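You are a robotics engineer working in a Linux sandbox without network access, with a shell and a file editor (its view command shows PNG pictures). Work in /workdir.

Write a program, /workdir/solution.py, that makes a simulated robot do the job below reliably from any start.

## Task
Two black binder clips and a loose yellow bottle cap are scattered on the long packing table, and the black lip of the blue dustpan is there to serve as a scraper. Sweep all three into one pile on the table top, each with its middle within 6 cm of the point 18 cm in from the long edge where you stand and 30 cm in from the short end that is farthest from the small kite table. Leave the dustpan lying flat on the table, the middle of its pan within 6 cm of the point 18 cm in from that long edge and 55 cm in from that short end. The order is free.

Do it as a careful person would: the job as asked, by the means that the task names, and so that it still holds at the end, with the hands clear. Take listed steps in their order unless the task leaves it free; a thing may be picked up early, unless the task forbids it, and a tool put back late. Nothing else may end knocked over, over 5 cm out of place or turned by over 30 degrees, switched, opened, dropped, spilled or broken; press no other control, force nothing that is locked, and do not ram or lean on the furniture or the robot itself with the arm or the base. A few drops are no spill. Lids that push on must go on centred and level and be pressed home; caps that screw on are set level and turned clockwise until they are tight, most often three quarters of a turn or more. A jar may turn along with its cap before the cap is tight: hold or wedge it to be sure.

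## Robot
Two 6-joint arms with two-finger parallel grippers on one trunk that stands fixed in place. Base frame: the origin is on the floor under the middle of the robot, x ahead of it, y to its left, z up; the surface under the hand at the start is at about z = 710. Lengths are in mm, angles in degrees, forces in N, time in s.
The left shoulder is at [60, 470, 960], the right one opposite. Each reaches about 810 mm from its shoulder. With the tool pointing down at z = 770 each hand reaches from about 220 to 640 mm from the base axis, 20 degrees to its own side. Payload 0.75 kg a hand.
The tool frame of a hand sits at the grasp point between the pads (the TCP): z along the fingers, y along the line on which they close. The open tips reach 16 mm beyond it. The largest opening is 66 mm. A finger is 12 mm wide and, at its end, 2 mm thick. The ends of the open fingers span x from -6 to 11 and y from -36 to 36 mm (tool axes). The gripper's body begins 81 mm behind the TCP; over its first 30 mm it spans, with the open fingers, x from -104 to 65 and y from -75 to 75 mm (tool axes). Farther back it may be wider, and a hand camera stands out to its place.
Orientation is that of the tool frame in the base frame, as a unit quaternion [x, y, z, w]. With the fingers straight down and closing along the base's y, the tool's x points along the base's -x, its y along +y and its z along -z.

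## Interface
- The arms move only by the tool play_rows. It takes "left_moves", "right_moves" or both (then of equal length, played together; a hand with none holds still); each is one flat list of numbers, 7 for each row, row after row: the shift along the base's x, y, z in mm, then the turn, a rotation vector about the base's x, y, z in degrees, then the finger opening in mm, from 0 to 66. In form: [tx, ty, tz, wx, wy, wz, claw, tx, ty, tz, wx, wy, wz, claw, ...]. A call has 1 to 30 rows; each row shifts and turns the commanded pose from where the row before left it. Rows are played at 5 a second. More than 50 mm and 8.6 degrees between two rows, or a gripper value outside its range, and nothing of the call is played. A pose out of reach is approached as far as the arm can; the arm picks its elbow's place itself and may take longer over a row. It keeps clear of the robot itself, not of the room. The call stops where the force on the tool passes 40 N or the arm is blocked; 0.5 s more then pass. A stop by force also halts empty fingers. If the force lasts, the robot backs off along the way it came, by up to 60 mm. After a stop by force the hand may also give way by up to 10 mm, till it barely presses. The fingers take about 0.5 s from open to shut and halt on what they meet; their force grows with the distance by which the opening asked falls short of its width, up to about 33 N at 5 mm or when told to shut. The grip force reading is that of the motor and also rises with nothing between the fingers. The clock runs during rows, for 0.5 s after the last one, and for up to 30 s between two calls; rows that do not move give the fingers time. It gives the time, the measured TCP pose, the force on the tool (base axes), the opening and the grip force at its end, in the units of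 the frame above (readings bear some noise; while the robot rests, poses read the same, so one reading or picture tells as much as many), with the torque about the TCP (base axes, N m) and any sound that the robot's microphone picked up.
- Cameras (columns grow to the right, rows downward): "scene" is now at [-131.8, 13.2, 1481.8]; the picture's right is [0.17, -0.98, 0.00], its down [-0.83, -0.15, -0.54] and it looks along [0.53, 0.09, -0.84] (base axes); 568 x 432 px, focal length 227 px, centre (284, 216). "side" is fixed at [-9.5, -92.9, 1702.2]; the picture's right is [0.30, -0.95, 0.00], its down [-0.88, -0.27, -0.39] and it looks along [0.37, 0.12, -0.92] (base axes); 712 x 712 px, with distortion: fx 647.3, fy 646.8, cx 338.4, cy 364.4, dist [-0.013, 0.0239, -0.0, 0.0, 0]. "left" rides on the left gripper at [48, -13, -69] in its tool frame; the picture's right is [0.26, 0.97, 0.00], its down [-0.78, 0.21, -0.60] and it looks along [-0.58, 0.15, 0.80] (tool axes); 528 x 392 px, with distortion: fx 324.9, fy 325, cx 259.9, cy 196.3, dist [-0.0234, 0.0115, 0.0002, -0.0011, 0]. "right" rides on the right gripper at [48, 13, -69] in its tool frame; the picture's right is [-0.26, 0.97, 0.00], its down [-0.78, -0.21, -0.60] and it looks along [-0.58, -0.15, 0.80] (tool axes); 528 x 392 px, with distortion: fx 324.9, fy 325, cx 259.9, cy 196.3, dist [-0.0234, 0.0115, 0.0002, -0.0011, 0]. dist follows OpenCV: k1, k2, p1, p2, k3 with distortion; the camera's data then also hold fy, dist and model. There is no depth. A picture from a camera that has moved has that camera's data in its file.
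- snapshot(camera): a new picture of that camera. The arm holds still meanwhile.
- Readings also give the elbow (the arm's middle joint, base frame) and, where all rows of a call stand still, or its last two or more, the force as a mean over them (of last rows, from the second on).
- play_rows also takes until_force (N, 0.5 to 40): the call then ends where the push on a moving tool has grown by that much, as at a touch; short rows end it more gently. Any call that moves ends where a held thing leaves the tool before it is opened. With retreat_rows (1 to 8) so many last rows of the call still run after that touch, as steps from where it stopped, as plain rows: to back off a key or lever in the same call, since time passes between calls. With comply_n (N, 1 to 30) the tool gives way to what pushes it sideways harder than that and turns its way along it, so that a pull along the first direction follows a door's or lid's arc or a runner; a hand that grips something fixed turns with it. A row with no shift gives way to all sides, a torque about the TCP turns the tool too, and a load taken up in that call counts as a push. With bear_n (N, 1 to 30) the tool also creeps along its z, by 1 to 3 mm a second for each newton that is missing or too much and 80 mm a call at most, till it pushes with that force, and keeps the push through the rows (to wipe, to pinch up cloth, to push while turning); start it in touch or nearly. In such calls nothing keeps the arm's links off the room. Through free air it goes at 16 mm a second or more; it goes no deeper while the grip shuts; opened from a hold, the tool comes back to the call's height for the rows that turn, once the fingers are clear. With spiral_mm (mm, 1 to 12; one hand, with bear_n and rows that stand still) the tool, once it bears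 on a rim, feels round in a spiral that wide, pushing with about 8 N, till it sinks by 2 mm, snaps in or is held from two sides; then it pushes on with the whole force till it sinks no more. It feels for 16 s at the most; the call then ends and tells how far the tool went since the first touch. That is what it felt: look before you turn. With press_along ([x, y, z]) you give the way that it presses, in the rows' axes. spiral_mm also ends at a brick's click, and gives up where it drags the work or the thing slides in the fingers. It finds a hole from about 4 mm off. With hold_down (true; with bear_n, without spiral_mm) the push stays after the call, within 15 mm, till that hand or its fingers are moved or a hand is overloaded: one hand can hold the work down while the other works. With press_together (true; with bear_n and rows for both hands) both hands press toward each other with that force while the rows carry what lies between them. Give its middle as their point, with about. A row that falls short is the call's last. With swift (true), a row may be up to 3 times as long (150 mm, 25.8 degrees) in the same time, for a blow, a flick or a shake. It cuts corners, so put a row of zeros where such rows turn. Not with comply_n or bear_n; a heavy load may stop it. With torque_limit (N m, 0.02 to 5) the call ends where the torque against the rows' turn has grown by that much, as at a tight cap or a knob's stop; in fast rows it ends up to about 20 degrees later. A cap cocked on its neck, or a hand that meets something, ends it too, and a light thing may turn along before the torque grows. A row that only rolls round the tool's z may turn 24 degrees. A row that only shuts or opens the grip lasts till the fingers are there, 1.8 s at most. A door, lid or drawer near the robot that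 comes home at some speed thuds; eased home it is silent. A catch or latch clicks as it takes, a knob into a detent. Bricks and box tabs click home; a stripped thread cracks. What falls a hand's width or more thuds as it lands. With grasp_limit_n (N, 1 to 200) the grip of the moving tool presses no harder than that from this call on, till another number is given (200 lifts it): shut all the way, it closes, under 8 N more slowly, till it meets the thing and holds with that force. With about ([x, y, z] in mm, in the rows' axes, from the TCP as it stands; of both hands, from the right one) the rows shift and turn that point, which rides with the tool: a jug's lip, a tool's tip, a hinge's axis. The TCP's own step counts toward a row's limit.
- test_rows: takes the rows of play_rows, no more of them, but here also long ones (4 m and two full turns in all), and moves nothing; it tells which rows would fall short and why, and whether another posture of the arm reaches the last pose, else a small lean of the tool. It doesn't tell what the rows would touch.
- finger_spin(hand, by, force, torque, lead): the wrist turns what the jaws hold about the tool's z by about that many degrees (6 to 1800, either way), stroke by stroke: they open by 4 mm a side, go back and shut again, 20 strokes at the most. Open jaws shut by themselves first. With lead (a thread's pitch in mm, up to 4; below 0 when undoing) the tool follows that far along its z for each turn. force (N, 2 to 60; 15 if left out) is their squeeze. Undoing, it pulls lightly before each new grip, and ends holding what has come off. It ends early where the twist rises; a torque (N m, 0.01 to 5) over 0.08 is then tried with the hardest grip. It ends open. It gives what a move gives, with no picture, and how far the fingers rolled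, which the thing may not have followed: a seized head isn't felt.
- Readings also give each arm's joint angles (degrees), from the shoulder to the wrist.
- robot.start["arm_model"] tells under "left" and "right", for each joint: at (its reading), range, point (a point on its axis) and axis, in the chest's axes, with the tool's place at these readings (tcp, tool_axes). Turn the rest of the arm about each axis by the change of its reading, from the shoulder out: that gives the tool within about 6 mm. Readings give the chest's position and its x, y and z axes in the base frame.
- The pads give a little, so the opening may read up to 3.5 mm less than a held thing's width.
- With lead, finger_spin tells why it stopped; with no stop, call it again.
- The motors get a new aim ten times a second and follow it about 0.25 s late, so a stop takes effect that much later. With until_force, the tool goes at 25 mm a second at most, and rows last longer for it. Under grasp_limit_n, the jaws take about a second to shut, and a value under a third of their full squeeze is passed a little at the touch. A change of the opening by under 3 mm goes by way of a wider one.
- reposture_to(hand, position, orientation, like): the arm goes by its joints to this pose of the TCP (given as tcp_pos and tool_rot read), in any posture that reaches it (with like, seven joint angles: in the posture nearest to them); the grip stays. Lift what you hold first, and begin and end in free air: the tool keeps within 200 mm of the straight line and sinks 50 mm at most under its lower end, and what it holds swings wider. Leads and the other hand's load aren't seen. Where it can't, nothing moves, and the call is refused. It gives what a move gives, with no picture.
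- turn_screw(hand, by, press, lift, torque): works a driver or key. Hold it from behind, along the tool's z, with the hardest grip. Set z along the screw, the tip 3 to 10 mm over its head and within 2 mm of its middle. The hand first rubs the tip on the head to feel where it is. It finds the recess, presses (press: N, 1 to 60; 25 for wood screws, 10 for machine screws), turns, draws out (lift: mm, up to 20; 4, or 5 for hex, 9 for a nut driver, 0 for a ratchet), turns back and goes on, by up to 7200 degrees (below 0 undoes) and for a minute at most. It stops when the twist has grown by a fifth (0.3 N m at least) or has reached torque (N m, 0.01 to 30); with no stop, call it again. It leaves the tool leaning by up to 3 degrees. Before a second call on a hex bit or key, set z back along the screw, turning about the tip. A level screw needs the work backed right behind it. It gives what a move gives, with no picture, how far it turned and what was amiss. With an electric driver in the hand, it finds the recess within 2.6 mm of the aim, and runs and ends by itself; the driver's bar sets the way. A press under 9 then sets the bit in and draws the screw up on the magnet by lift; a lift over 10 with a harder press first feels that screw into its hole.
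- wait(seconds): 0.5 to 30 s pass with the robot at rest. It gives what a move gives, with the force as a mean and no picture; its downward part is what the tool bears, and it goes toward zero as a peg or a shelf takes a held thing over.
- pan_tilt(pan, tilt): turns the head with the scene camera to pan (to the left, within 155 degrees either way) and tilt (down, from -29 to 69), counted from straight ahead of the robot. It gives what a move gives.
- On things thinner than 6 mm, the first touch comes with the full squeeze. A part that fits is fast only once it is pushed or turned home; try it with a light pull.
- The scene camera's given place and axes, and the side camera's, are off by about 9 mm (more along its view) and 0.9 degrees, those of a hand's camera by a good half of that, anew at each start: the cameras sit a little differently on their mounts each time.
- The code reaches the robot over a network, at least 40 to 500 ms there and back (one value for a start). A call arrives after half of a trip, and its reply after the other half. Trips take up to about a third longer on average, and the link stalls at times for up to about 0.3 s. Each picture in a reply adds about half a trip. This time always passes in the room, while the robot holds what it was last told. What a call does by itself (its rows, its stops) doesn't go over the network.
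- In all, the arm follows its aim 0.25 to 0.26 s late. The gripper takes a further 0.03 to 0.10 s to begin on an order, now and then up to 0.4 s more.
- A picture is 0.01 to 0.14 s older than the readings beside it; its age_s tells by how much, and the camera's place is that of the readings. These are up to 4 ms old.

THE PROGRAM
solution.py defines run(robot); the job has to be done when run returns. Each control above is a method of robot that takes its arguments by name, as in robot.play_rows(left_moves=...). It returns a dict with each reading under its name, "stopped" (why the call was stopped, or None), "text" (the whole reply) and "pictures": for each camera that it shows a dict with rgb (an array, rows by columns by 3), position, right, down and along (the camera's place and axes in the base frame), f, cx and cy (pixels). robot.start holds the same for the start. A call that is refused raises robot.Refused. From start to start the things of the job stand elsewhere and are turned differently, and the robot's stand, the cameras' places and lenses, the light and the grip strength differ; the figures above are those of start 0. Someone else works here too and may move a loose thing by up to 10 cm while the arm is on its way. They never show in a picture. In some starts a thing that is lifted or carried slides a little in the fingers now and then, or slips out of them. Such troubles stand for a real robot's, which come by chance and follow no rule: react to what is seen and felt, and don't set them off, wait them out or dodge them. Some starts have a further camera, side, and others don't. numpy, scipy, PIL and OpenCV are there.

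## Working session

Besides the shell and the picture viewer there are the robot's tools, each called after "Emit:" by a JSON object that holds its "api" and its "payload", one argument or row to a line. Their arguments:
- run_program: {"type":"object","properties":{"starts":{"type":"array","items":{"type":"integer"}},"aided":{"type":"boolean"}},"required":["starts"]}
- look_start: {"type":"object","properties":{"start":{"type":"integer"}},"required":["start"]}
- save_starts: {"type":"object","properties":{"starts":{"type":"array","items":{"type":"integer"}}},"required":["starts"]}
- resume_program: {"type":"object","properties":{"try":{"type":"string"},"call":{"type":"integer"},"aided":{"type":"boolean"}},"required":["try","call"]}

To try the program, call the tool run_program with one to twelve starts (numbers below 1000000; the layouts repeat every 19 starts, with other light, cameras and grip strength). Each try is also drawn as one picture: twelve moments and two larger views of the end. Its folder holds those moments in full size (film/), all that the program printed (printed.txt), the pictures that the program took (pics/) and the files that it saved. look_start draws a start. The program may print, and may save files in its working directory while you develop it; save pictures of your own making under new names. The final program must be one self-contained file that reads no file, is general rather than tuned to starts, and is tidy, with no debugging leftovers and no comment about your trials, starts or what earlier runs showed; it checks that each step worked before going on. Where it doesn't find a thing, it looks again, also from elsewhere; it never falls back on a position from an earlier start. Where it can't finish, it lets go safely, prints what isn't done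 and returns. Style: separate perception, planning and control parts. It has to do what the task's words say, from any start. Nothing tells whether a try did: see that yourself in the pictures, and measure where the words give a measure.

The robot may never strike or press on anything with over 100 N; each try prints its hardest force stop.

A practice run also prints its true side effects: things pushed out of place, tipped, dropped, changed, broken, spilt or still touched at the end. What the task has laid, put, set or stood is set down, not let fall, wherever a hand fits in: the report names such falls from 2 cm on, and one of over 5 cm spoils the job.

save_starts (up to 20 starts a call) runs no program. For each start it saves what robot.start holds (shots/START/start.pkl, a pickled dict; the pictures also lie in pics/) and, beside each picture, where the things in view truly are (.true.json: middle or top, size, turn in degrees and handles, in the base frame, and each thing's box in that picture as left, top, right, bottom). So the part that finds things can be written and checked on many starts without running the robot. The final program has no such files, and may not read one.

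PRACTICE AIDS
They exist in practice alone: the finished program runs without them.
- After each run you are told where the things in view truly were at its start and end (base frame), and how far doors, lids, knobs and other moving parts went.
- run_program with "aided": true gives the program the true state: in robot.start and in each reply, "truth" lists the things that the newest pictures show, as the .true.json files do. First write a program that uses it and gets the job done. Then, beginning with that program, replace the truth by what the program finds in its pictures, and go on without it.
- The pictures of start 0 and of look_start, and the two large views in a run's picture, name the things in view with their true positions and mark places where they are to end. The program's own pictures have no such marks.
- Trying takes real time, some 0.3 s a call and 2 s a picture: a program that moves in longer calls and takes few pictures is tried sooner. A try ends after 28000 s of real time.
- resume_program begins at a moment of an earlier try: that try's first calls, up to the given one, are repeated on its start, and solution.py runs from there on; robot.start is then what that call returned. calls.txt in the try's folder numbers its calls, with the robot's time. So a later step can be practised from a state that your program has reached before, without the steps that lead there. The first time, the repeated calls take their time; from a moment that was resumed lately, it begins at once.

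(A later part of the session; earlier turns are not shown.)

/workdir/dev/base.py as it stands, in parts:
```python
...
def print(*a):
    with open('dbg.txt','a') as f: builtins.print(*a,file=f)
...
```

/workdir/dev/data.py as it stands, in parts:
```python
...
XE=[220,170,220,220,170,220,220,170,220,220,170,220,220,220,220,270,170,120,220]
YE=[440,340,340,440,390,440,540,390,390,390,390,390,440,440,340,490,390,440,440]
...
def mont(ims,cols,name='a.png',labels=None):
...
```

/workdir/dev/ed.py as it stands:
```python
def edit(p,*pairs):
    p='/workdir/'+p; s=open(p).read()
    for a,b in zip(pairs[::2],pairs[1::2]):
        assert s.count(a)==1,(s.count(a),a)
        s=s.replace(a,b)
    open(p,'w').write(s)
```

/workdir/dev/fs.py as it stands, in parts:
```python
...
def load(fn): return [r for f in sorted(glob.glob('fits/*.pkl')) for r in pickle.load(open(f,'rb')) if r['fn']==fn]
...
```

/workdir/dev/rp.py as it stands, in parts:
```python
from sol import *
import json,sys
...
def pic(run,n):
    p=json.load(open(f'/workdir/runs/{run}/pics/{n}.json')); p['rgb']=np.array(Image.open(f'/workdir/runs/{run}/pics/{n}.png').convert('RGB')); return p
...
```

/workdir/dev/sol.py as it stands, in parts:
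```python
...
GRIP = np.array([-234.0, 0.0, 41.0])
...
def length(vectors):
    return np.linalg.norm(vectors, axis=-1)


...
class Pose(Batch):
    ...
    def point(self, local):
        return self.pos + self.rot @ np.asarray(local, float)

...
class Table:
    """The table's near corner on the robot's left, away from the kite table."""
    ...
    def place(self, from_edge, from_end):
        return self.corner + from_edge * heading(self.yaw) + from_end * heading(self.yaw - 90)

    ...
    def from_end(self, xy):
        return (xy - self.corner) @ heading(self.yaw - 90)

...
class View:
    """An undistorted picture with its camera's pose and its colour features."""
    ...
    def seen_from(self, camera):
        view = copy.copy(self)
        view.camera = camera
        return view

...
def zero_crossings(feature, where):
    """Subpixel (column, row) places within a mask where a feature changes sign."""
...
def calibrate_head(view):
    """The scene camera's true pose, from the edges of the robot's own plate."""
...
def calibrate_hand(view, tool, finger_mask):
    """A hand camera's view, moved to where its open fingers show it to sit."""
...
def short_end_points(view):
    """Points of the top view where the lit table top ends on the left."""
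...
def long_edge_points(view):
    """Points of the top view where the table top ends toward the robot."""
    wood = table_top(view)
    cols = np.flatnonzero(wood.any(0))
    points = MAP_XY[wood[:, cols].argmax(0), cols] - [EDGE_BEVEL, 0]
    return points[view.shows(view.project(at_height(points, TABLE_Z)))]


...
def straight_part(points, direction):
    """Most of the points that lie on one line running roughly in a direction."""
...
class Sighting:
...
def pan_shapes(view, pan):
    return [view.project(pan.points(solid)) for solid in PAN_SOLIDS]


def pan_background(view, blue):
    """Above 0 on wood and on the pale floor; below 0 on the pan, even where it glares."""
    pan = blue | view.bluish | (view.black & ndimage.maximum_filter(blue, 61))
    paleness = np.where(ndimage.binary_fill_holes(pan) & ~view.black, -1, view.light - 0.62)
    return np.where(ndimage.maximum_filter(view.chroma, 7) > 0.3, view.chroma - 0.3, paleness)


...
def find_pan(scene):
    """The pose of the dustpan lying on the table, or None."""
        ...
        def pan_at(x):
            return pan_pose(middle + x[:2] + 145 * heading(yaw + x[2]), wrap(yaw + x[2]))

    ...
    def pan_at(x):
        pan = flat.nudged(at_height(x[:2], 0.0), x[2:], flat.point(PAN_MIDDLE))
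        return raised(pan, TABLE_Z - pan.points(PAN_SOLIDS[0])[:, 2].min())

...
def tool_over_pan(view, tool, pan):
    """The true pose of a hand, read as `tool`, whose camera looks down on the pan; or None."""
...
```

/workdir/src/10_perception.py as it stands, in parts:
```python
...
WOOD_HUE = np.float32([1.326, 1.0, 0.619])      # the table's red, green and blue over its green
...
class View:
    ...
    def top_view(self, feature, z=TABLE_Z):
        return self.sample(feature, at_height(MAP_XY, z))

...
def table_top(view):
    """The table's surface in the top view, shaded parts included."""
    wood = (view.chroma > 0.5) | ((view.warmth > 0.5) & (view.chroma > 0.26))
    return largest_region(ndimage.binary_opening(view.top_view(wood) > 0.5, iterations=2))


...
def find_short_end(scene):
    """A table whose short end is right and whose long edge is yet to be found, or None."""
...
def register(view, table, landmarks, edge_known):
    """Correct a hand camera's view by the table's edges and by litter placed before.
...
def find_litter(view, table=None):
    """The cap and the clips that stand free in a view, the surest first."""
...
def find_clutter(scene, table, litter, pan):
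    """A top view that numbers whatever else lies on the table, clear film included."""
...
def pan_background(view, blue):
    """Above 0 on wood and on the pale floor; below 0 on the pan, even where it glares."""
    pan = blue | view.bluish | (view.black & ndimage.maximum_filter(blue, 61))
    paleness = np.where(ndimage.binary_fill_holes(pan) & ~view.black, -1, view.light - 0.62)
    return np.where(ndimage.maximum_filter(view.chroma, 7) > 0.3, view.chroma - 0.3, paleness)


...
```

```bash
cd /workdir/dev && time timeout 570 python3 reg.py new
```

```text
285 pan share [0.9  0.92 0.94 0.97] over share [0.7  0.88 0.91 0.97] none 1
('016_start1914', 50, array([ 462.04, -273.5 ,  -60.51]), 0.9672165384575034, array([-6.61, -3.36,  0.38]), 0.9510741866237129) 
     (array([ 462.06, -273.49,  -60.5 ]), 0.968275450964858, array([-9.22, -4.74,  0.57]), 0.9248748203257784)
('017_start1902', 21, array([ 244.22, -158.71,   87.49]), 0.9729709449408497, array([-4.73,  2.87, -2.52]), 0.9462712869381436) 
     (array([ 244.16, -158.69,   87.5 ]), 0.9729650892048911, array([-3.6 ,  5.39, -0.49]), 0.965197293417432)
('018_start3814', 50, array([ 460.3 , -274.74,  -60.54]), 0.9684209571063019, array([-10.4 ,  -5.97,   0.33]), 0.9413146297350677) 
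     (array([ 460.28, -274.75,  -60.55]), 0.9682553707212581, array([-6.6 , -2.91,  0.69]), 0.9300480595882459)
('018_start3814', 97, array([ 397.1 , -254.74,  -77.25]), 0.9524889438045462, array([ 3.33, -0.69,  0.88]), 0.9884964233793273) 
     (array([ 397.09, -254.77,  -77.26]), 0.9527319176464822, array([ 3.07, -0.75, -1.95]), 0.9431941962751925)
('019_start5717', 10, array([ 307.88, -145.44,   90.2 ]), 0.9861602264611647, array([-1.91,  2.27,  0.41]), 0.927712778927853) 
     (array([ 309.26, -146.33,   89.93]), 0.9781037620727315, array([-1.61,  1.43,  0.39]), 0.9255871651433427)
('019_start5717', 64, array([ 344.19, -284.89,  -91.93]), 0.9688952583871375, array([-2.83,  1.21, -0.29]), 0.9171981904148456) 
     (array([ 345.76, -284.44,  -91.65]), 0.9626308639619896, array([-2.56,  1.61,  0.1 ]), 0.9402024594847355)
('020_start5703', 9, array([ 345.3 , -402.45,  -86.02]), 0.9542542108380959, array([ 7.13,  2.31, -0.27]), 0.9369751452715274) 
     (array([ 345.48, -402.46,  -86.01]), 0.9498411578089399, array([8.25, 2.85, 2.48]), 0.9412468798294341)
('020_start5704', 38, array([ 367.8 , -267.92,  -89.22]), 0.9553359434894194, array([-1.69, -1.32, -3.89]), 0.8612671059154322) 
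     (array([ 367.21, -267.96,  -89.29]), 0.9562988187868351, array([-1.93, -1.64, -4.04]), 0.8537036575326398)
('020_start5704', 101, array([ 399.3 , -265.86,  -74.09]), 0.9529427872174279, None, 0.6998433949850835) 
     (array([ 399.27, -265.85,  -74.07]), 0.9568154399030565, array([-1.3 , -1.7 , -3.17]), 0.8970154027935684)
('022_start9516', 9, array([ 306.36, -219.72,   90.18]), 0.9907273216196752, array([-2.17,  4.  , -2.21]), 0.9483341693236766) 
     (array([ 308.79, -221.3 ,   89.69]), 0.9830612988699781, array([-1.88,  2.43, -2.07]), 0.948389422285874)
('022_start9516', 28, array([ 348.68, -270.94,  -91.13]), 0.9805203059843358, array([ 1.49,  8.33, -0.06]), 0.9467974188345583) 
     (array([ 351.42, -270.68,  -90.63]), 0.9683378315537484, array([ 1.77,  8.59, -0.09]), 0.945651211141798)
('023_start9502', 9, array([ 328.74, -162.  ,   85.96]), 0.9720187865884702, array([-0.9 , -1.26, -1.25]), 0.9500630051606709) 
     (array([ 326.81, -161.1 ,   86.26]), 0.982018628995482, array([-1.54, -0.51, -1.46]), 0.9527130790317702)
('023_start9504', 9, array([ 150.08, -335.63, -179.49]), 0.9890074143492565, array([1.81, 6.16, 1.66]), 0.9228813202854715) 
     (array([ 150.09, -335.64, -179.49]), 0.9888689847540655, array([-0.96,  4.62,  0.89]), 0.9681412672802976)
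('023_start9510', 40, array([ 355.76, -266.31,  -91.6 ]), 0.968630679513471, array([-3.44,  2.85, -0.7 ]), 0.9372562402027946) 
     (array([ 356.  , -266.33,  -91.6 ]), 0.9681387522128987, array([-1.93,  8.06, -3.94]), 0.9052248827433984)
('024_start190008', 48, array([ 433.62, -272.14,  -76.53]), 0.9492047366886107, None, 0.7412730792846086) 
     (array([ 433.76, -272.14,  -76.55]), 0.9598807071509219, None, 0.7001359892467859)
('026_start380004', 9, array([ 149.98, -335.13, -179.37]), 0.9858207910434298, array([1.98, 7.49, 1.97]), 0.8896188235078414) 
     (array([ 150.17, -335.19, -179.35]), 0.984003819262991, array([-1.95,  5.42,  1.24]), 0.9532742266144295)
('027_start380003', 39, array([ 376.33, -248.44,  -88.99]), 0.9746850051965001, None, 0.7593466319938701) 
     (array([ 376.33, -248.4 ,  -89.  ]), 0.9747897820745931, array([-0.98,  7.67,  0.94]), 0.9585899098160564)
('027_start380009', 9, array([ 350.18, -208.63,   86.21]), 0.972608322434923, array([ 2.32, -1.09, -0.02]), 0.9482933957825509) 
     (array([ 348.67, -207.92,   86.47]), 0.9798261685145009, array([ 1.94, -0.64,  0.48]), 0.9569120514742602)
('027_start380014', 50, array([ 459.7 , -277.44,  -60.78]), 0.9617135785471341, array([-11.  ,  -3.46,   0.83]), 0.9314379121699442) 
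     (array([ 459.72, -277.5 ,  -60.78]), 0.9555067305345899, array([-9.68, -5.12, -2.92]), 0.9413786632043317)
('027_start570016', 9, array([ 307.75, -219.38,   89.9 ]), 0.9922064557594268, array([-1.94,  4.09,  0.4 ]), 0.9691742650941321) 
     (array([ 309.92, -220.58,   89.46]), 0.9860877556676265, array([-1.72,  2.87,  0.41]), 0.9710570691283288)
('027_start570016', 28, array([ 357.17, -270.73,  -90.  ]), 0.9765525384405876, array([1.31, 7.93, 0.91]), 0.95145275500535) 
     (array([ 359.41, -270.66,  -89.63]), 0.9673940509793596, array([1.64, 7.62, 0.79]), 0.9470757015006626)
('027_start570017', 48, array([ 348.09, -254.96,  -90.91]), 0.9741427266723733, array([-1.36,  0.12,  2.43]), 0.8242732118631677) 
     (array([ 347.98, -254.96,  -90.93]), 0.9752187703737838, array([-1.17,  0.27,  2.06]), 0.8590255039526912)
('028_start760011', 10, array([ 409.52, -196.  ,   89.86]), 0.9826773127302255, None, 0.7170848184358013) 
     (array([ 409.47, -196.09,   89.87]), 0.9835078364363384, array([-2.71, -0.05,  1.59]), 0.9271936000333191)
('028_start760011', 13, array([ 409.52, -196.  ,   89.86]), 0.9826773127302255, None, 0.6918315084224316) 
     (array([ 409.47, -196.09,   89.87]), 0.9835078364363384, array([-2.07,  0.79, -0.37]), 0.9685028291504695)
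('028_start760011', 18, array([ 409.52, -196.  ,   89.86]), 0.9826773127302255, None, 0.7174354849350449) 
     (array([ 409.47, -196.09,   89.87]), 0.9835078364363384, array([-2.61,  0.28,  1.34]), 0.9496408195521023)
('028_start760011', 21, array([ 409.52, -196.  ,   89.86]), 0.9826773127302255, None, 0.7003636092944207) 
     (array([ 409.47, -196.09,   89.87]), 0.9835078364363384, array([-2.1 ,  0.4 , -0.59]), 0.9690432734894882)
('028_start760009', 13, None, 0.0, None, 0) 
     (array([ 347.23, -206.29,   86.79]), 0.9851233824037392, array([ 1.08, -0.16,  3.67]), 0.9788652537340949)
real	4m9.227s
user	8m8.193s
sys	0m2.037s
```

```bash
cd /workdir/dev && cat > reg2.py <<'E'
import sol as M
from rp import *
import pickle
S=pickle.load(open('reg.pkl','rb')); ims=[]
for a in S:
    if (a[0],a[1]) not in [('024_start190008',48),('023_start9510',40),('027_start570017',48),('020_start5704',38)]: continue
    run,n,hand,clear,pics,p,R=a; tool=M.Pose(np.array(p),R); v=M.View(clear); v=v.seen_from(M.calibrate_head(v)); pan=M.find_pan(v); mo=M.match_outline; F=[]
    def m2(view,blue,pan_at,*x):
        r=mo(view,blue,pan_at,*x); F.append((r[1],view,blue,pan_at(r[0]),r[0])); return r
    M.match_outline=m2; mask=np.all([M.View(q).black for q in pics],0); M.tool_over_pan(M.calibrate_hand(M.View(pics[-1]),tool,mask),tool,pan); M.match_outline=mo
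    print(run,[(round(f[0],2),f[4].round(1).tolist()) for f in F])
    s,view,blue,pp,x=max(F,key=lambda f:f[0]); im=pics[-1]['rgb'].copy()
    for sh in pan_shapes(view,pp): cv2.polylines(im,[cv2.convexHull(sh.astype(np.int32))],True,(0,255,0))
    for q in zero_crossings(pan_background(view,blue),ndimage.binary_dilation(blue,iterations=2)&~view.fingers).round().astype(int): im[q[1],q[0]]=(255,0,0)
    ims.append(im)
mont(ims,2,'b.png')
E
python3 reg2.py; sed -i 's/Pool(8)/Pool(2)/' tl.py; sed 's/from sol import/from sol_old import/' tl.py > tl_old.py; python3 tl_old.py; python3 tl.py; cat tbias.py
```

```text
020_start5704 [(0.85, [-1.9, -1.6, -4.0, -1.4, -1.0, 3.0]), (0.75, [-32.6, 8.1, 7.4, -0.2, -2.8, 6.2]), (0.85, [-1.9, -1.6, -4.0, -1.4, -1.0, 3.0]), (0.75, [-32.6, 8.1, 7.4, -0.2, -2.8, 6.2]), (0.65, [25.8, -2.6, -14.0, -3.2, 1.1, -2.4])]
023_start9510 [(0.91, [-1.9, 8.1, -3.9, -2.1, -2.0, -4.0]), (0.91, [-1.9, 8.1, -3.9, -2.1, -2.0, -4.0]), (0.91, [-1.9, 8.1, -3.9, -2.1, -2.0, -4.0]), (0.55, [-28.3, 6.3, -12.6, -5.0, -7.8, 2.9]), (0.91, [-1.9, 8.1, -3.9, -2.1, -2.0, -4.0])]
024_start190008 [(0.7, [-2.9, 1.4, -3.1, 0.4, -1.3, -2.8]), (0.7, [-2.9, 1.4, -3.1, 0.4, -1.3, -2.8]), (0.7, [-2.9, 1.4, -3.1, 0.4, -1.3, -2.8]), (0.45, [-23.2, 5.9, -6.3, -5.9, 2.2, -6.0]), (0.7, [-2.9, 1.4, -3.1, 0.4, -1.3, -2.8])]
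027_start570017 [(0.86, [-1.2, 0.3, 2.1, -0.7, -0.4, 1.0]), (0.6, [-24.0, 4.6, -4.9, -2.4, -2.3, 6.1]), (0.86, [-1.2, 0.3, 2.1, -0.7, -0.4, 1.0]), (0.6, [-24.0, 4.6, -4.9, -2.4, -2.3, 6.1]), (0.62, [24.6, -10.4, -14.6, -2.9, 1.5, -2.5])]
hits 1033 false 0 miss 21
hits 1033 false 0 miss 22
import glob,re,numpy as np,collections
T={0:(350,-310),1:(300,-410),2:(350,-410),3:(350,-310),4:(300,-360),5:(350,-310),6:(350,-210),7:(300,-360),8:(350,-360),9:(350,-360),10:(300,-360),11:(350,-360),12:(350,-310),13:(350,-310),14:(350,-410),15:(400,-260),16:(300,-360),17:(250,-310),18:(350,-310)}
D=collections.defaultdict(list)
for f in sorted(glob.glob('runs/01[89]*/dbg.txt')+glob.glob('runs/02*/dbg.txt')):
    s=int(re.search(r'start(\d+)',f).group(1)); t=open(f).read(); tx,ty=T[s%19]
    m=re.search(r'TABLE pile \(([-\d.]+),([-\d.]+)\)',t); c=re.search(r'SEEN.*?cap\((-?\d+),(-?\d+)\)',t)
    D[tx].append((float(m[1])-tx-50,float(m[2])-ty-450,int(c[1])-tx+30,int(c[2])-ty-340))
for k in sorted(D):
    a=np.array(D[k]); print(k,len(a),'mean',np.round(np.median(a,0),1),'sd',np.round(a.std(0),1),'min',np.round(a.min(0),1),'max',np.round(a.max(0),1))
```

View /workdir/pics/b.png

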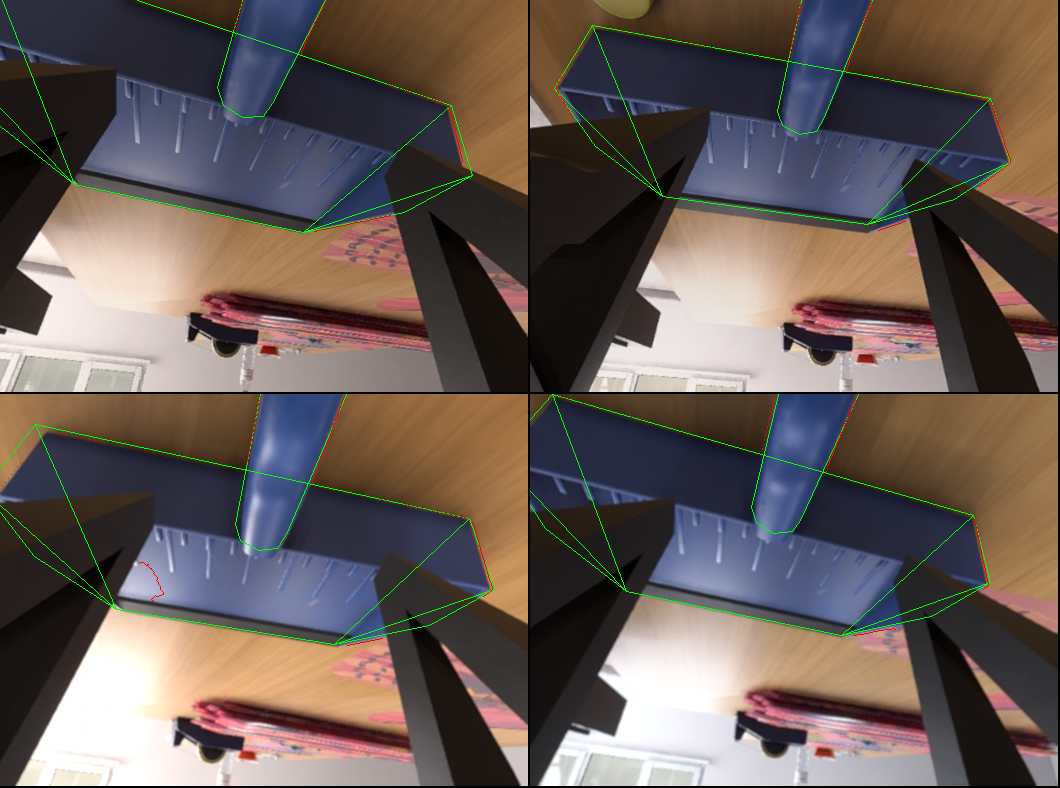

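```bash
cd /workdir/dev && python3 - <<'E'
from ed import edit
edit('src/10_perception.py',
"""    paleness = np.where(ndimage.binary_fill_holes(pan) & ~view.black, -1, view.light - 0.62)
""","""    enclosed = ndimage.binary_fill_holes(ndimage.grey_closing(pan, 9))
    paleness = np.where(enclosed & ~view.black, -1, view.light - 0.62)
""")
E
./build.sh; python3 reg2.py | cut -c1-150; cp reg_new.pkl reg_old.pkl; time timeout 550 python3 reg.py new
```

```text
020_start5704 [(0.85, [-1.9, -1.6, -4.0, -1.4, -1.0, 3.0]), (0.75, [-32.6, 8.1, 7.4, -0.2, -2.8, 6.2]), (0.85, [-1.9, -1.6, -4.0, -1.4, -1.0, 3.0]), (
023_start9510 [(0.91, [-1.9, 8.1, -3.9, -2.1, -2.0, -4.0]), (0.91, [-1.9, 8.1, -3.9, -2.1, -2.0, -4.0]), (0.91, [-1.9, 8.1, -3.9, -2.1, -2.0, -4.0]), 
024_start190008 [(0.92, [-3.8, 3.4, -0.1, 0.6, -0.8, -3.5]), (0.92, [-3.8, 3.4, -0.1, 0.6, -0.8, -3.5]), (0.92, [-3.8, 3.4, -0.1, 0.6, -0.8, -3.5]), (
027_start570017 [(0.86, [-1.2, 0.3, 2.1, -0.7, -0.4, 1.0]), (0.6, [-24.0, 4.6, -4.9, -2.4, -2.3, 6.1]), (0.86, [-1.2, 0.3, 2.1, -0.7, -0.4, 1.0]), (0.
285 pan share [0.9  0.92 0.94 0.97] over share [0.85 0.89 0.92 0.97] none 0
('017_start1902', 21, array([ 244.16, -158.69,   87.5 ]), 0.9729650892048911, array([-3.6 ,  5.39, -0.49]), 0.965197293417432) 
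     (array([ 243.64, -158.83,   87.73]), 0.9778512768297452, array([-4.17,  2.78, -2.36]), 0.9425180912010768)
('017_start6', 9, array([ 534.4 , -249.65,    0.4 ]), 0.9493071551026923, array([-6.45, -4.88,  1.78]), 0.9850018779875562) 
     (array([ 534.4 , -249.65,    0.4 ]), 0.9493071551026923, array([-2.28, -5.71,  2.42]), 0.9901942324118049)
('020_start5704', 38, array([ 367.21, -267.96,  -89.29]), 0.9562988187868351, array([-1.93, -1.64, -4.04]), 0.8537036575326398) 
     (array([ 367.21, -267.96,  -89.29]), 0.9562988187868351, array([-1.93, -1.64, -4.04]), 0.8537036575326398)
('023_start9511', 50, array([ 461.29, -259.07,  -61.49]), 0.921328017196617, array([-5.5 , -4.53,  0.03]), 0.9198196390516588) 
     (array([ 461.29, -259.07,  -61.49]), 0.921328017196617, array([-4.68, -5.61, -2.96]), 0.9251721345482625)
('024_start190008', 48, array([ 433.76, -272.14,  -76.55]), 0.9598807071509219, None, 0.7001359892467859) 
     (array([ 433.76, -272.14,  -76.55]), 0.9598807071509219, array([-3.76,  3.41, -0.14]), 0.9153572409674405)
('027_start570017', 48, array([ 347.98, -254.96,  -90.93]), 0.9752187703737838, array([-1.17,  0.27,  2.06]), 0.8590255039526912) 
     (array([ 347.98, -254.96,  -90.93]), 0.9752187703737838, array([-1.17,  0.27,  2.06]), 0.8590255039526912)
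real	4m4.337s
user	8m1.982s
sys	0m2.110s
```

```bash
cd /workdir/dev && cat > stress.py <<'E'
from rp import *
from data import XE,YE
import glob,os
from multiprocessing import Pool
V={'plain':{}, 'dark':dict(level=135),'bright':dict(level=250),'blue':dict(cast=.15),'red':dict(cast=-.15),'green':dict(g=.06),'magenta':dict(g=-.06),'blur':dict(blur=.9),'grain':dict(noise=5)}
def woodlevel(rgb):
    r,g,b=rgb.astype(float).transpose(2,0,1); w=((r-b)/(r+b+20)>.2)&(abs((g-r)/(g+r+20)+.13)<.08)&(r>90); return np.median(rgb[w],0)
def alter(p,level=None,cast=None,g=0,blur=0,noise=0):
    a=p['rgb'].astype(np.float32); w=woodlevel(p['rgb'])
    if level: a*=level/w[0]
    if cast: a*=np.exp([-cast,0,cast])/(w/w[1]/WOOD_HUE)
    a*=np.exp([0,g,0])
    if blur: a=cv2.GaussianBlur(a,(0,0),blur)
    a+=np.random.default_rng(0).normal(0,noise,a.shape)
    return dict(p,rgb=np.clip(a,0,255).astype(np.uint8))
def one(a):
    run,name=a; s=int(run.split('start')[1])%19; v=View(alter(pic(run,'005_scene'),**V[name])); v=v.seen_from(calibrate_head(v)); tb=find_short_end(v)
    if tb is None: return run,name,'no end'
    L=find_litter(v,tb); r=register(View(alter(pic(run,'006_left'),**V[name])),tb,L,False); pan=find_pan(v); T=Table(np.array([XE[s],YE[s]]),0.)
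    return run,name,(len(L),None if r is None else round(float(length(r[1].place(180,300)-T.place(180,300)))),None if pan is None else pan.point(GRIP).round(),None if pan is None else int((find_clutter(v,T,L,pan)[:260]>0).sum()))
if __name__=='__main__':
    allr=[d[8:] for d in sorted(glob.glob('../runs/0[12]*_start*')) if os.path.exists(d+'/pics/006_left.png') and int(d[8:11])>=16]
    for n in('005_scene','006_left'):
        W=np.array([woodlevel(pic(r,n)['rgb']) for r in allr]); print(n,np.percentile(W[:,0],[0,5,50,95,100]),W[:,0].std(),'green sd',np.log(W[:,1]/np.sqrt(W[:,0]*W[:,2])).std())
    runs=allr[-24:]
    with Pool(2) as P: R={(r,n):o for r,n,o in P.map(one,[(r,n) for r in runs for n in V])}
    for r in runs:
        b=R[r,'plain']
        for n in V:
            o=R[r,n]
            if isinstance(o,str) or o[0]!=b[0] or (o[1] is None)!=(b[1] is None) or (o[1] or 0)>8 or o[2] is None or length(o[2]-b[2])>5 or not .6<o[3]/b[3]<1.5: print(r,n,o,'plain',b)
E
time timeout 570 python3 stress.py
```

```text
005_scene [141.   163.55 190.   221.45 237.  ] 17.766947695134974 green sd 0.012404633798761566
006_left [129.   160.1  183.   216.45 240.  ] 18.664805295460532 green sd 0.012548940541563126
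027_start380006 bright (3, 2, array([ 298., -250.,  751.]), 25969) plain (3, 2, array([ 298., -250.,  751.]), 7978)
027_start380008 bright (3, 2, array([ 336., -313.,  751.]), 21935) plain (3, 1, array([ 336., -313.,  751.]), 5970)
027_start380009 bright (3, 2, array([ 334., -442.,  751.]), 13351) plain (3, 1, array([ 334., -442.,  751.]), 6052)
027_start380014 bright (3, 2, array([ 337., -347.,  751.]), 11116) plain (3, 1, array([ 337., -347.,  751.]), 4809)
027_start380015 bright (3, 4, array([ 372., -209.,  751.]), 22621) plain (3, 4, array([ 372., -209.,  751.]), 2056)
027_start380015 red (3, 7, array([ 373., -209.,  751.]), 9301) plain (3, 4, array([ 372., -209.,  751.]), 2056)
027_start570016 bright (3, 3, array([ 308., -454.,  751.]), 19993) plain (3, 3, array([ 308., -455.,  751.]), 12446)
027_start570017 bright (3, None, array([ 309., -381.,  751.]), 30552) plain (2, None, array([ 309., -381.,  751.]), 21054)
028_start760000 bright (3, 1, array([ 306., -264.,  751.]), 14863) plain (3, 1, array([ 305., -263.,  751.]), 6538)
028_start760002 bright (3, 38, array([ 311., -394.,  751.]), 21703) plain (3, 2, array([ 310., -394.,  751.]), 5127)
028_start760003 red (2, 4, array([ 327., -168.,  751.]), 22299) plain (3, 3, array([ 328., -169.,  751.]), 6605)
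028_start760005 bright (3, 1, array([ 390., -363.,  751.]), 16135) plain (3, 1, array([ 390., -363.,  751.]), 6682)
028_start760006 bright (3, 2, array([ 300., -251.,  751.]), 18525) plain (3, 1, array([ 300., -251.,  751.]), 7937)
028_start760006 red (3, 2, array([ 301., -251.,  751.]), 14276) plain (3, 1, array([ 300., -251.,  751.]), 7937)
028_start760009 bright (3, 1, array([ 334., -440.,  751.]), 9986) plain (3, 3, array([ 334., -440.,  751.]), 5977)
028_start760011 bright (3, 4, array([ 409., -430.,  751.]), 8539) plain (3, 1, array([ 409., -430.,  751.]), 5634)
real	3m1.622s
user	5m44.011s
sys	0m5.530s
```

```bash
cd /workdir/dev && python3 - <<'E'
from stress import *
allr=[d[8:] for d in sorted(glob.glob('../runs/0[12]*_start*')) if os.path.exists(d+'/pics/006_left.png') and int(d[8:11])>=16]
allr.sort(key=lambda r:-woodlevel(pic(r,'005_scene')['rgb'])[0]); ims=[];lab=[]
for run,kw in [(r,{}) for r in allr[:3]]+[('028_start760002',V['bright'])]:
    p=alter(pic(run,'005_scene'),**kw); s=int(run.split('start')[1])%19; v=View(p); v=v.seen_from(calibrate_head(v)); T=Table(np.array([XE[s],YE[s]]),0.); L=find_litter(v,T); c=find_clutter(v,T,L,find_pan(v))>0
    tb=find_short_end(v); print(run,woodlevel(p['rgb']),(p['rgb'][...,0]>252).mean(),tb,YE[s])
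    o=np.dstack([v.top_view(p['rgb'][...,i]) for i in range(3)]).astype(np.uint8); o[c^ndimage.binary_erosion(c)]=(0,255,0); ims.append(o[::-1,::-1][:360,30:600]); lab.append(run)
p=alter(pic(run,'006_left'),**kw); h=View(p); ims+=[p['rgb'],(table_top(h)*255).astype(np.uint8)[::-1,::-1][:400,30:600]]; lab+=['','']
print(register(h,tb,L,False)[1])
mont(ims,2,labels=lab)
E
```

```text
019_start5716 [237. 179. 113.] 0.1022593896713615 Table(corner=array([  0.        , 386.85056509]), yaw=0.24655485203628932) 390
028_start760003 [234. 181. 115.] 0.05283727829942619 Table(corner=array([  0.        , 436.58560846]), yaw=0.23547141993036377) 440
017_start7 [231. 174. 110.] 0.05322443922796036 Table(corner=array([  0.        , 386.87806463]), yaw=0.3320483715678813) 390
028_start760002 [233. 177. 112.] 0.19978726525821597 Table(corner=array([  0.        , 337.30012024]), yaw=0.1682724547479193) 340
Table(corner=array([257.45372244, 338.05624041]), yaw=0.1682724547479193)
```

View /workdir/pics/a.png

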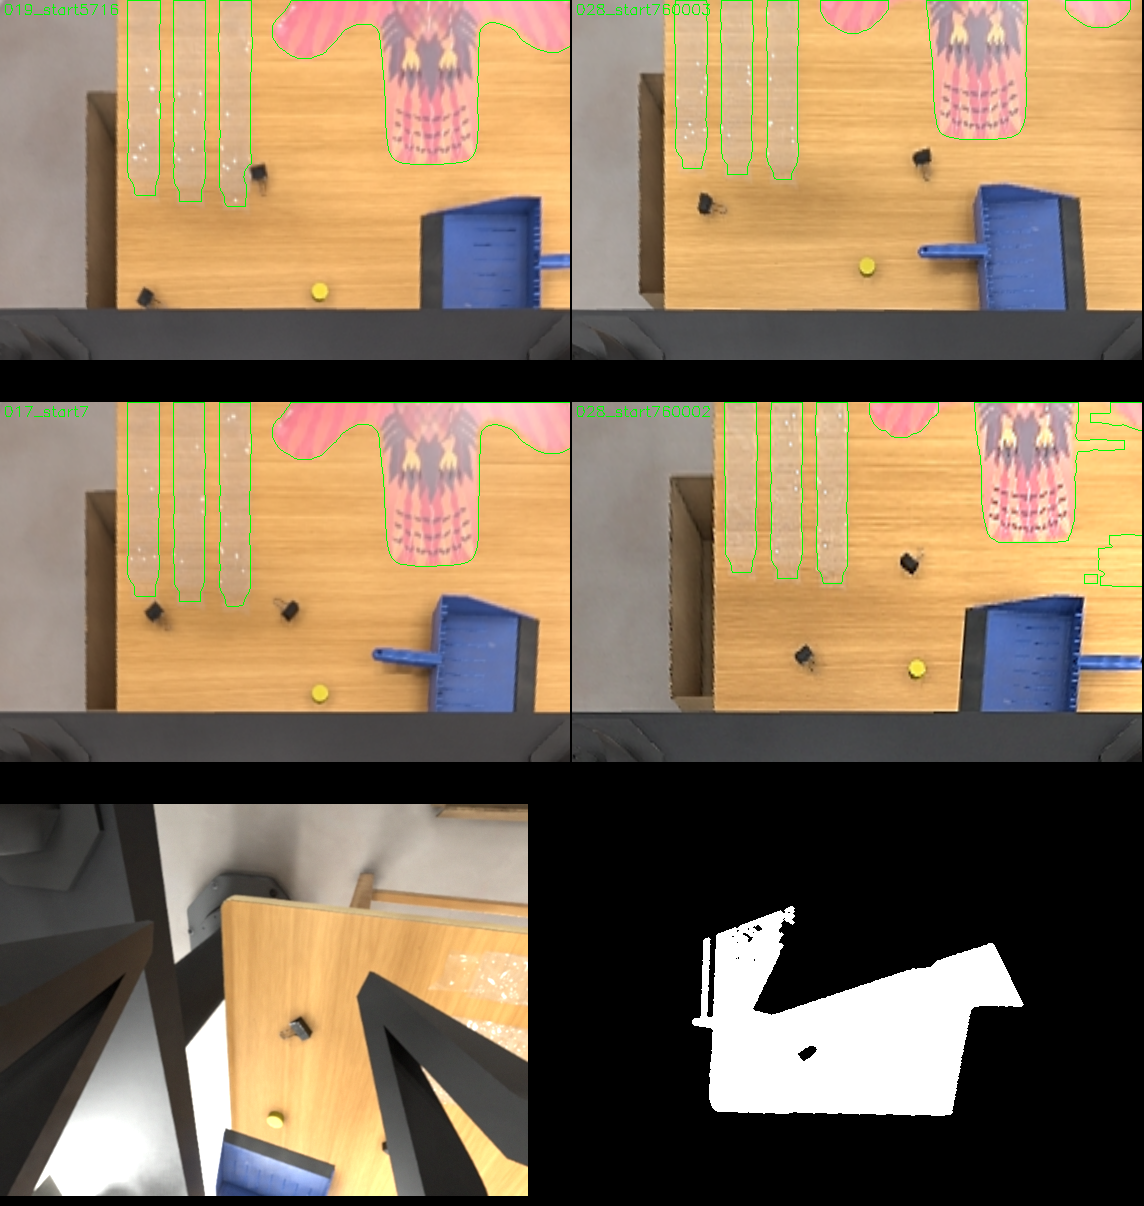

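```bash
cd /workdir/dev && python3 - <<'E'
from stress import *
import sol
np.set_printoptions(suppress=True,precision=1)
run='028_start760002'
for kw in ({},V['bright']):
    v=View(alter(pic(run,'005_scene'),**kw)); v=v.seen_from(calibrate_head(v)); tb=find_short_end(v); L=find_litter(v,tb)
    h=View(alter(pic(run,'006_left'),**kw)); print([(t.kind,t.xy) for t in L],[(t.kind,t.xy) for t in find_litter(h)])
    e=short_end_points(h); e=straight_part(e[np.abs(tb.from_end(e))<70],0.); print(len(e),e[[0,-1]]); e=straight_part(long_edge_points(h),90.); print(len(e),e[[0,-1]])
    rf=sol.robust_fit
    def r2(*a):
        x=rf(*a); print('x',x,a[0](x)); return x
    sol.robust_fit=r2; register(h,tb,L,False); sol.robust_fit=rf
E
cat low.py
```

```text
[('cap', array([320.2, -71.1])), ('clip', array([527.7, -54.8])), ('clip', array([347. , 153.5]))] [('cap', array([328.4, -70. ])), ('clip', array([364.4, 157.1]))]
168 [[258. 345.]
 [592. 335.]]
236 [[ 233. -138.]
 [ 241.  332.]]
x [ -3.5  -8.1  -4.4   0.4   2.6   1.2 219.4] [ 2.9  0.1 -0.7 -1.5  1.8  1.   0.2  1.5  0.7 -2.2 -0.9 -1.7 -0.5  1.5
 -2.1 -1.7 -1.4 -1.   1.2 -1.6 -1.6 -1.6 -1.6 -0.5 -0.5 -0.5 -0.5  2.6
  2.6  2.6  2.6  0.3  0.3  0.3  0.3]
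[('cap', array([320.2, -71. ])), ('clip', array([527.8, -54.7])), ('clip', array([346.9, 153.8]))] [('cap', array([ 298.4, -100.6])), ('clip', array([364.4, 157. ]))]
168 [[258. 345.]
 [592. 335.]]
236 [[ 233. -138.]
 [ 241.  332.]]
x [ -1.5 -15.5  -6.2   1.7  -1.9   0.4 257.5] [ 1.5 -0.9 -1.5 -0.2  1.1  0.5 -0.   1.3  0.7 -1.7 -0.4 -1.   0.3 -5.4
 -7.1 -5.  -2.8 -0.7  3.5 -0.2 -0.2 -0.2 -0.2 -1.  -1.  -1.  -1.  32.7
 32.7 32.7 32.7 10.  10.  10.  10. ]
import sol,sys,re,collections
from sol import *
from data import *
from multiprocessing import Pool
np.set_printoptions(suppress=True,precision=1,linewidth=200)
if len(sys.argv)>1:
    w,c=map(float,sys.argv[1:3])
    def tt(view):
        wood = (view.chroma > 0.5) | ((view.warmth > w) & (view.chroma > c))
        return largest_region(ndimage.binary_opening(view.top_view(wood) > 0.5, iterations=2))
    sol.table_top=tt
def one(d):
    k=int(re.search(r'start(\d+)',d)[1])%19
    if '025' in d: D=pickle.load(open(d+'/low.pkl','rb'))
    else:
        sn=[l for l in pickle.load(open(d+'/log.pkl','rb')) if l[0]=='snapshot']; D=dict(scene=sn[0][2]['pictures']['scene'],left_park=sn[1][2]['pictures']['left'])
    sc=View(D.pop('scene')); sc=sc.seen_from(calibrate_head(sc)); tb=find_short_end(sc); lit=find_litter(sc,tb); O=[]
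    for n,p in D.items():
        r=register(View(p),tb,lit,False); r2=register(View(p),Table(tb.place(XE[k],0),tb.yaw),[t for t in lit if t.kind=='clip'],True)
        cap=[t.xy for t in find_litter(r2[0]) if t.kind=='cap'] if r2 else []
        O.append(((n,XE[k]),np.r_[r[1].place(180,300)[0]-XE[k]-180 if r else np.nan,cap[0]-[XE[k]+100,YE[k]-410] if cap else [np.nan]*2]))
    return O
if __name__=='__main__':
    import warnings; warnings.simplefilter('ignore')
    with Pool(2) as p: O=sum(p.map(one,glob.glob('../runs/02[2345]*')),[])
    D=collections.defaultdict(list)
    for k,v in O: D[k].append(v)
    for k in sorted(D):
        a=np.array(D[k]); print(k,len(a),'found',(~np.isnan(a)).sum(0)[:2],'mean',np.nanmean(a,0),'min',np.nanmin(a,0),'max',np.nanmax(a,0))
```

```bash
cd /workdir && ls && ls dev && wc -l src/* solution.py && cat src/00_head.py && cat dev/build.sh
```

```text
dev
pics
runs
shots
solution.py
src
start0
base.py
build.sh
cal.py
cal2.py
clear.py
crop.py
d1.py
data.py
ed.py
ends.py
feat.npy
fing.py
fits
fs.py
fs2.py
fs3.py
fs4.py
harvest.py
hc.pkl
hc.py
hd.pkl
hd.py
hd2.py
ident.py
ident2.py
ident3.py
judge.py
lay.py
lay.txt
lay0.txt
lay1.txt
low.py
mkset.py
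mont.py
moved.py
moved0.txt
moved1.txt
movedA.txt
movedB.txt
nudge.py
ov.py
ov2.py
panfit.py
plate.py
reg.pkl
reg.py
reg2.py
reg_new.pkl
reg_old.pkl
rp.py
seq.py
set.pkl
short.py
shove.py
show.sh
sim.py
sim1.txt
sim2.py
sim2A.txt
sim2B.txt
sim2C.txt
simA.txt
simB.txt
simC.txt
sol.py
sol_old.py
solution_v5_plain.py
solution_v7_plain.py
src_v1
src_v2
src_v3
src_v4
src_v5
src_v6
src_v7
stress.py
strokes.py
t.py
t1.py
t2.py
t3.py
t4.py
t5.py
tb2.png
tb2.py
tb3.png
tbias.py
tf.py
tilt.py
tl.py
tl_old.py
top_A.pkl
top_B.pkl
top_new.pkl
top_old.pkl
tp.py
util.py
v0.py
v1.py
wb.py
wb2.py
wires.pkl
wires.py
worlds.pkl
wrap.py
   159 src/00_head.py
   509 src/10_perception.py
   610 src/20_planning.py
   160 src/30_control.py
   346 src/40_job.py
  1784 solution.py
  3568 total
"""Sweep two binder clips and a bottle cap into a pile with a dustpan's lip.

The dustpan is pinched at the root of its handle. That pinch acts as a hinge:
in the air the pan hangs lip down with its handle resting against the hand, and
on the table the lip bears only the pan's own weight. The lip either pushes a
thing ahead of the pan or draws it back toward the hand; one end of it may be
raised to spare other things. Each stroke is planned from a new look at the
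table. Where one arm cannot reach, it lays the pan down for the other.

Parts: geometry, perception, planning, control, and the job that joins them.
Lengths are in mm and angles in degrees, in the base frame unless noted.
"""
import copy
import itertools
from dataclasses import dataclass, replace

import cv2
import numpy as np
from scipy import ndimage
from scipy.optimize import least_squares
from scipy.spatial.transform import Rotation

# =============================================================================
# Geometry
# =============================================================================

# The task: places are (in from the long edge, in from the short end).
TABLE_Z = 710.0
PILE_PLACE = (180.0, 300.0)
PAN_PLACE = (180.0, 550.0)
LITTER = ("cap", "clip", "clip")
LITTER_Z = TABLE_Z + 8.0

# The robot.
HANDS = ("left", "right")
SIDE = {"left": 1.0, "right": -1.0}
OTHER = {"left": "right", "right": "left"}
SHOULDER = {hand: np.array([60.0, 470.0 * SIDE[hand], 960.0]) for hand in HANDS}
UPPER_ARM, FOREARM, WRIST_TO_TCP = 306.0, 300.0, 200.0
PLATE_FRONT, PLATE_BACK, PLATE_HALF_WIDTH = 179.0, -237.0, 600.0
PLATE_TOP, PLATE_BOTTOM = 830.0, 770.0
TOOL_DOWN = np.diag([-1.0, 1.0, -1.0])
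HAND_CAMERA = np.array([55.0, 0.0, -82.0])      # black, and of a clip's size
OPEN = 66.0
OPEN_FINGER = np.array([[-2.3, 33, 16.7], [7.9, 33, 16.7], [-8.3, 33, -15],
                        [14.8, 33, -15], [-8.3, 46, -15], [14.8, 46, -15]])

# The dustpan, in its own frame: the origin is the middle of the lip's edge and
# x runs from the handle to the lip.
PAN_HALF_WIDTH, PAN_DEPTH, PAN_HEIGHT, PAN_LENGTH = 121.5, 215.5, 48.0, 341.0
PAN_MIDDLE = np.array([-118.0, 0.0, 0.0])
GRIP = np.array([-234.0, 0.0, 41.0])

UP = np.array([0.0, 0.0, 1.0])


def wrap(angle):
    return (angle + 180.0) % 360.0 - 180.0


def length(vectors):
    return np.linalg.norm(vectors, axis=-1)


def bearing(vectors):
    return np.degrees(np.arctan2(vectors[..., 1], vectors[..., 0]))


def heading(angle):
    """Unit vectors in the table's plane."""
    angle = np.radians(angle)
    return np.stack([np.cos(angle), np.sin(angle)], axis=-1)


def at_height(xy, z):
    xy = np.asarray(xy, float)
    z = np.broadcast_to(z, xy.shape[:-1])
    return np.concatenate([xy, z[..., None]], axis=-1)


def turn(axis, angle):
    """Rotation matrices about "x", "y" or "z"."""
    k = "xyz".index(axis)
    i, j = (k + 1) % 3, (k + 2) % 3
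    angle = np.radians(angle)
    matrix = np.zeros(np.shape(angle) + (3, 3))
    matrix[..., k, k] = 1.0
    matrix[..., i, i] = matrix[..., j, j] = np.cos(angle)
    matrix[..., j, i] = np.sin(angle)
    matrix[..., i, j] = -np.sin(angle)
    return matrix


def from_rotvec(vector):
    return Rotation.from_rotvec(np.array(vector, float), degrees=True).as_matrix()


def to_rotvec(matrix):
    return Rotation.from_matrix(matrix).as_rotvec(degrees=True)


class Batch:
    """A record whose fields may be arrays over many alternatives; indexing picks from them."""

    def __getitem__(self, index):
        return type(self)(*(field[index] for field in vars(self).values()))


@dataclass
class Pose(Batch):
    pos: np.ndarray
    rot: np.ndarray

    def point(self, local):
        return self.pos + self.rot @ np.asarray(local, float)

    def points(self, local):
        return self.pos[..., None, :] + local @ np.swapaxes(self.rot, -1, -2)

    def nudged(self, shift, rotvec, pivot):
        """This pose turned about a point and then shifted."""
        rot = from_rotvec(rotvec)
        return Pose(pivot + shift + rot @ (self.pos - pivot), rot @ self.rot)

    @property
    def yaw(self):
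        """Where the lip points, both for the pan and for a tool that holds it."""
        return wrap(bearing(self.rot[..., 1]) - 90.0)


def raised(pose, height):
    return Pose(pose.pos + height * UP, pose.rot)


def pan_pose(lip, yaw, pitch=0.0, lift=0.0, bank=0.0):
    """The pan with the lower end of its lip `lift` above the table."""
    height = TABLE_Z + lift + PAN_HALF_WIDTH * np.abs(np.sin(np.radians(bank)))
    return Pose(at_height(lip, height), turn("z", yaw) @ turn("x", bank) @ turn("y", pitch))


@dataclass
class Table:
    """The table's near corner on the robot's left, away from the kite table."""
    corner: np.ndarray
    yaw: float

    def place(self, from_edge, from_end):
        return self.corner + from_edge * heading(self.yaw) + from_end * heading(self.yaw - 90)

    def from_edge(self, xy):
        return (xy - self.corner) @ heading(self.yaw)

    def from_end(self, xy):
        return (xy - self.corner) @ heading(self.yaw - 90)

    def inset(self, xy):
        return np.minimum(self.from_edge(xy), self.from_end(xy))


#!/bin/bash
# build.sh [dev]: join the parts; with "dev", add the logging wrapper
cd /workdir; cat src/[0-9]*.py > dev/sol.py; cp dev/sol.py solution.py
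[ "$1" = dev ] && cat dev/wrap.py >> solution.py
exit 0
```

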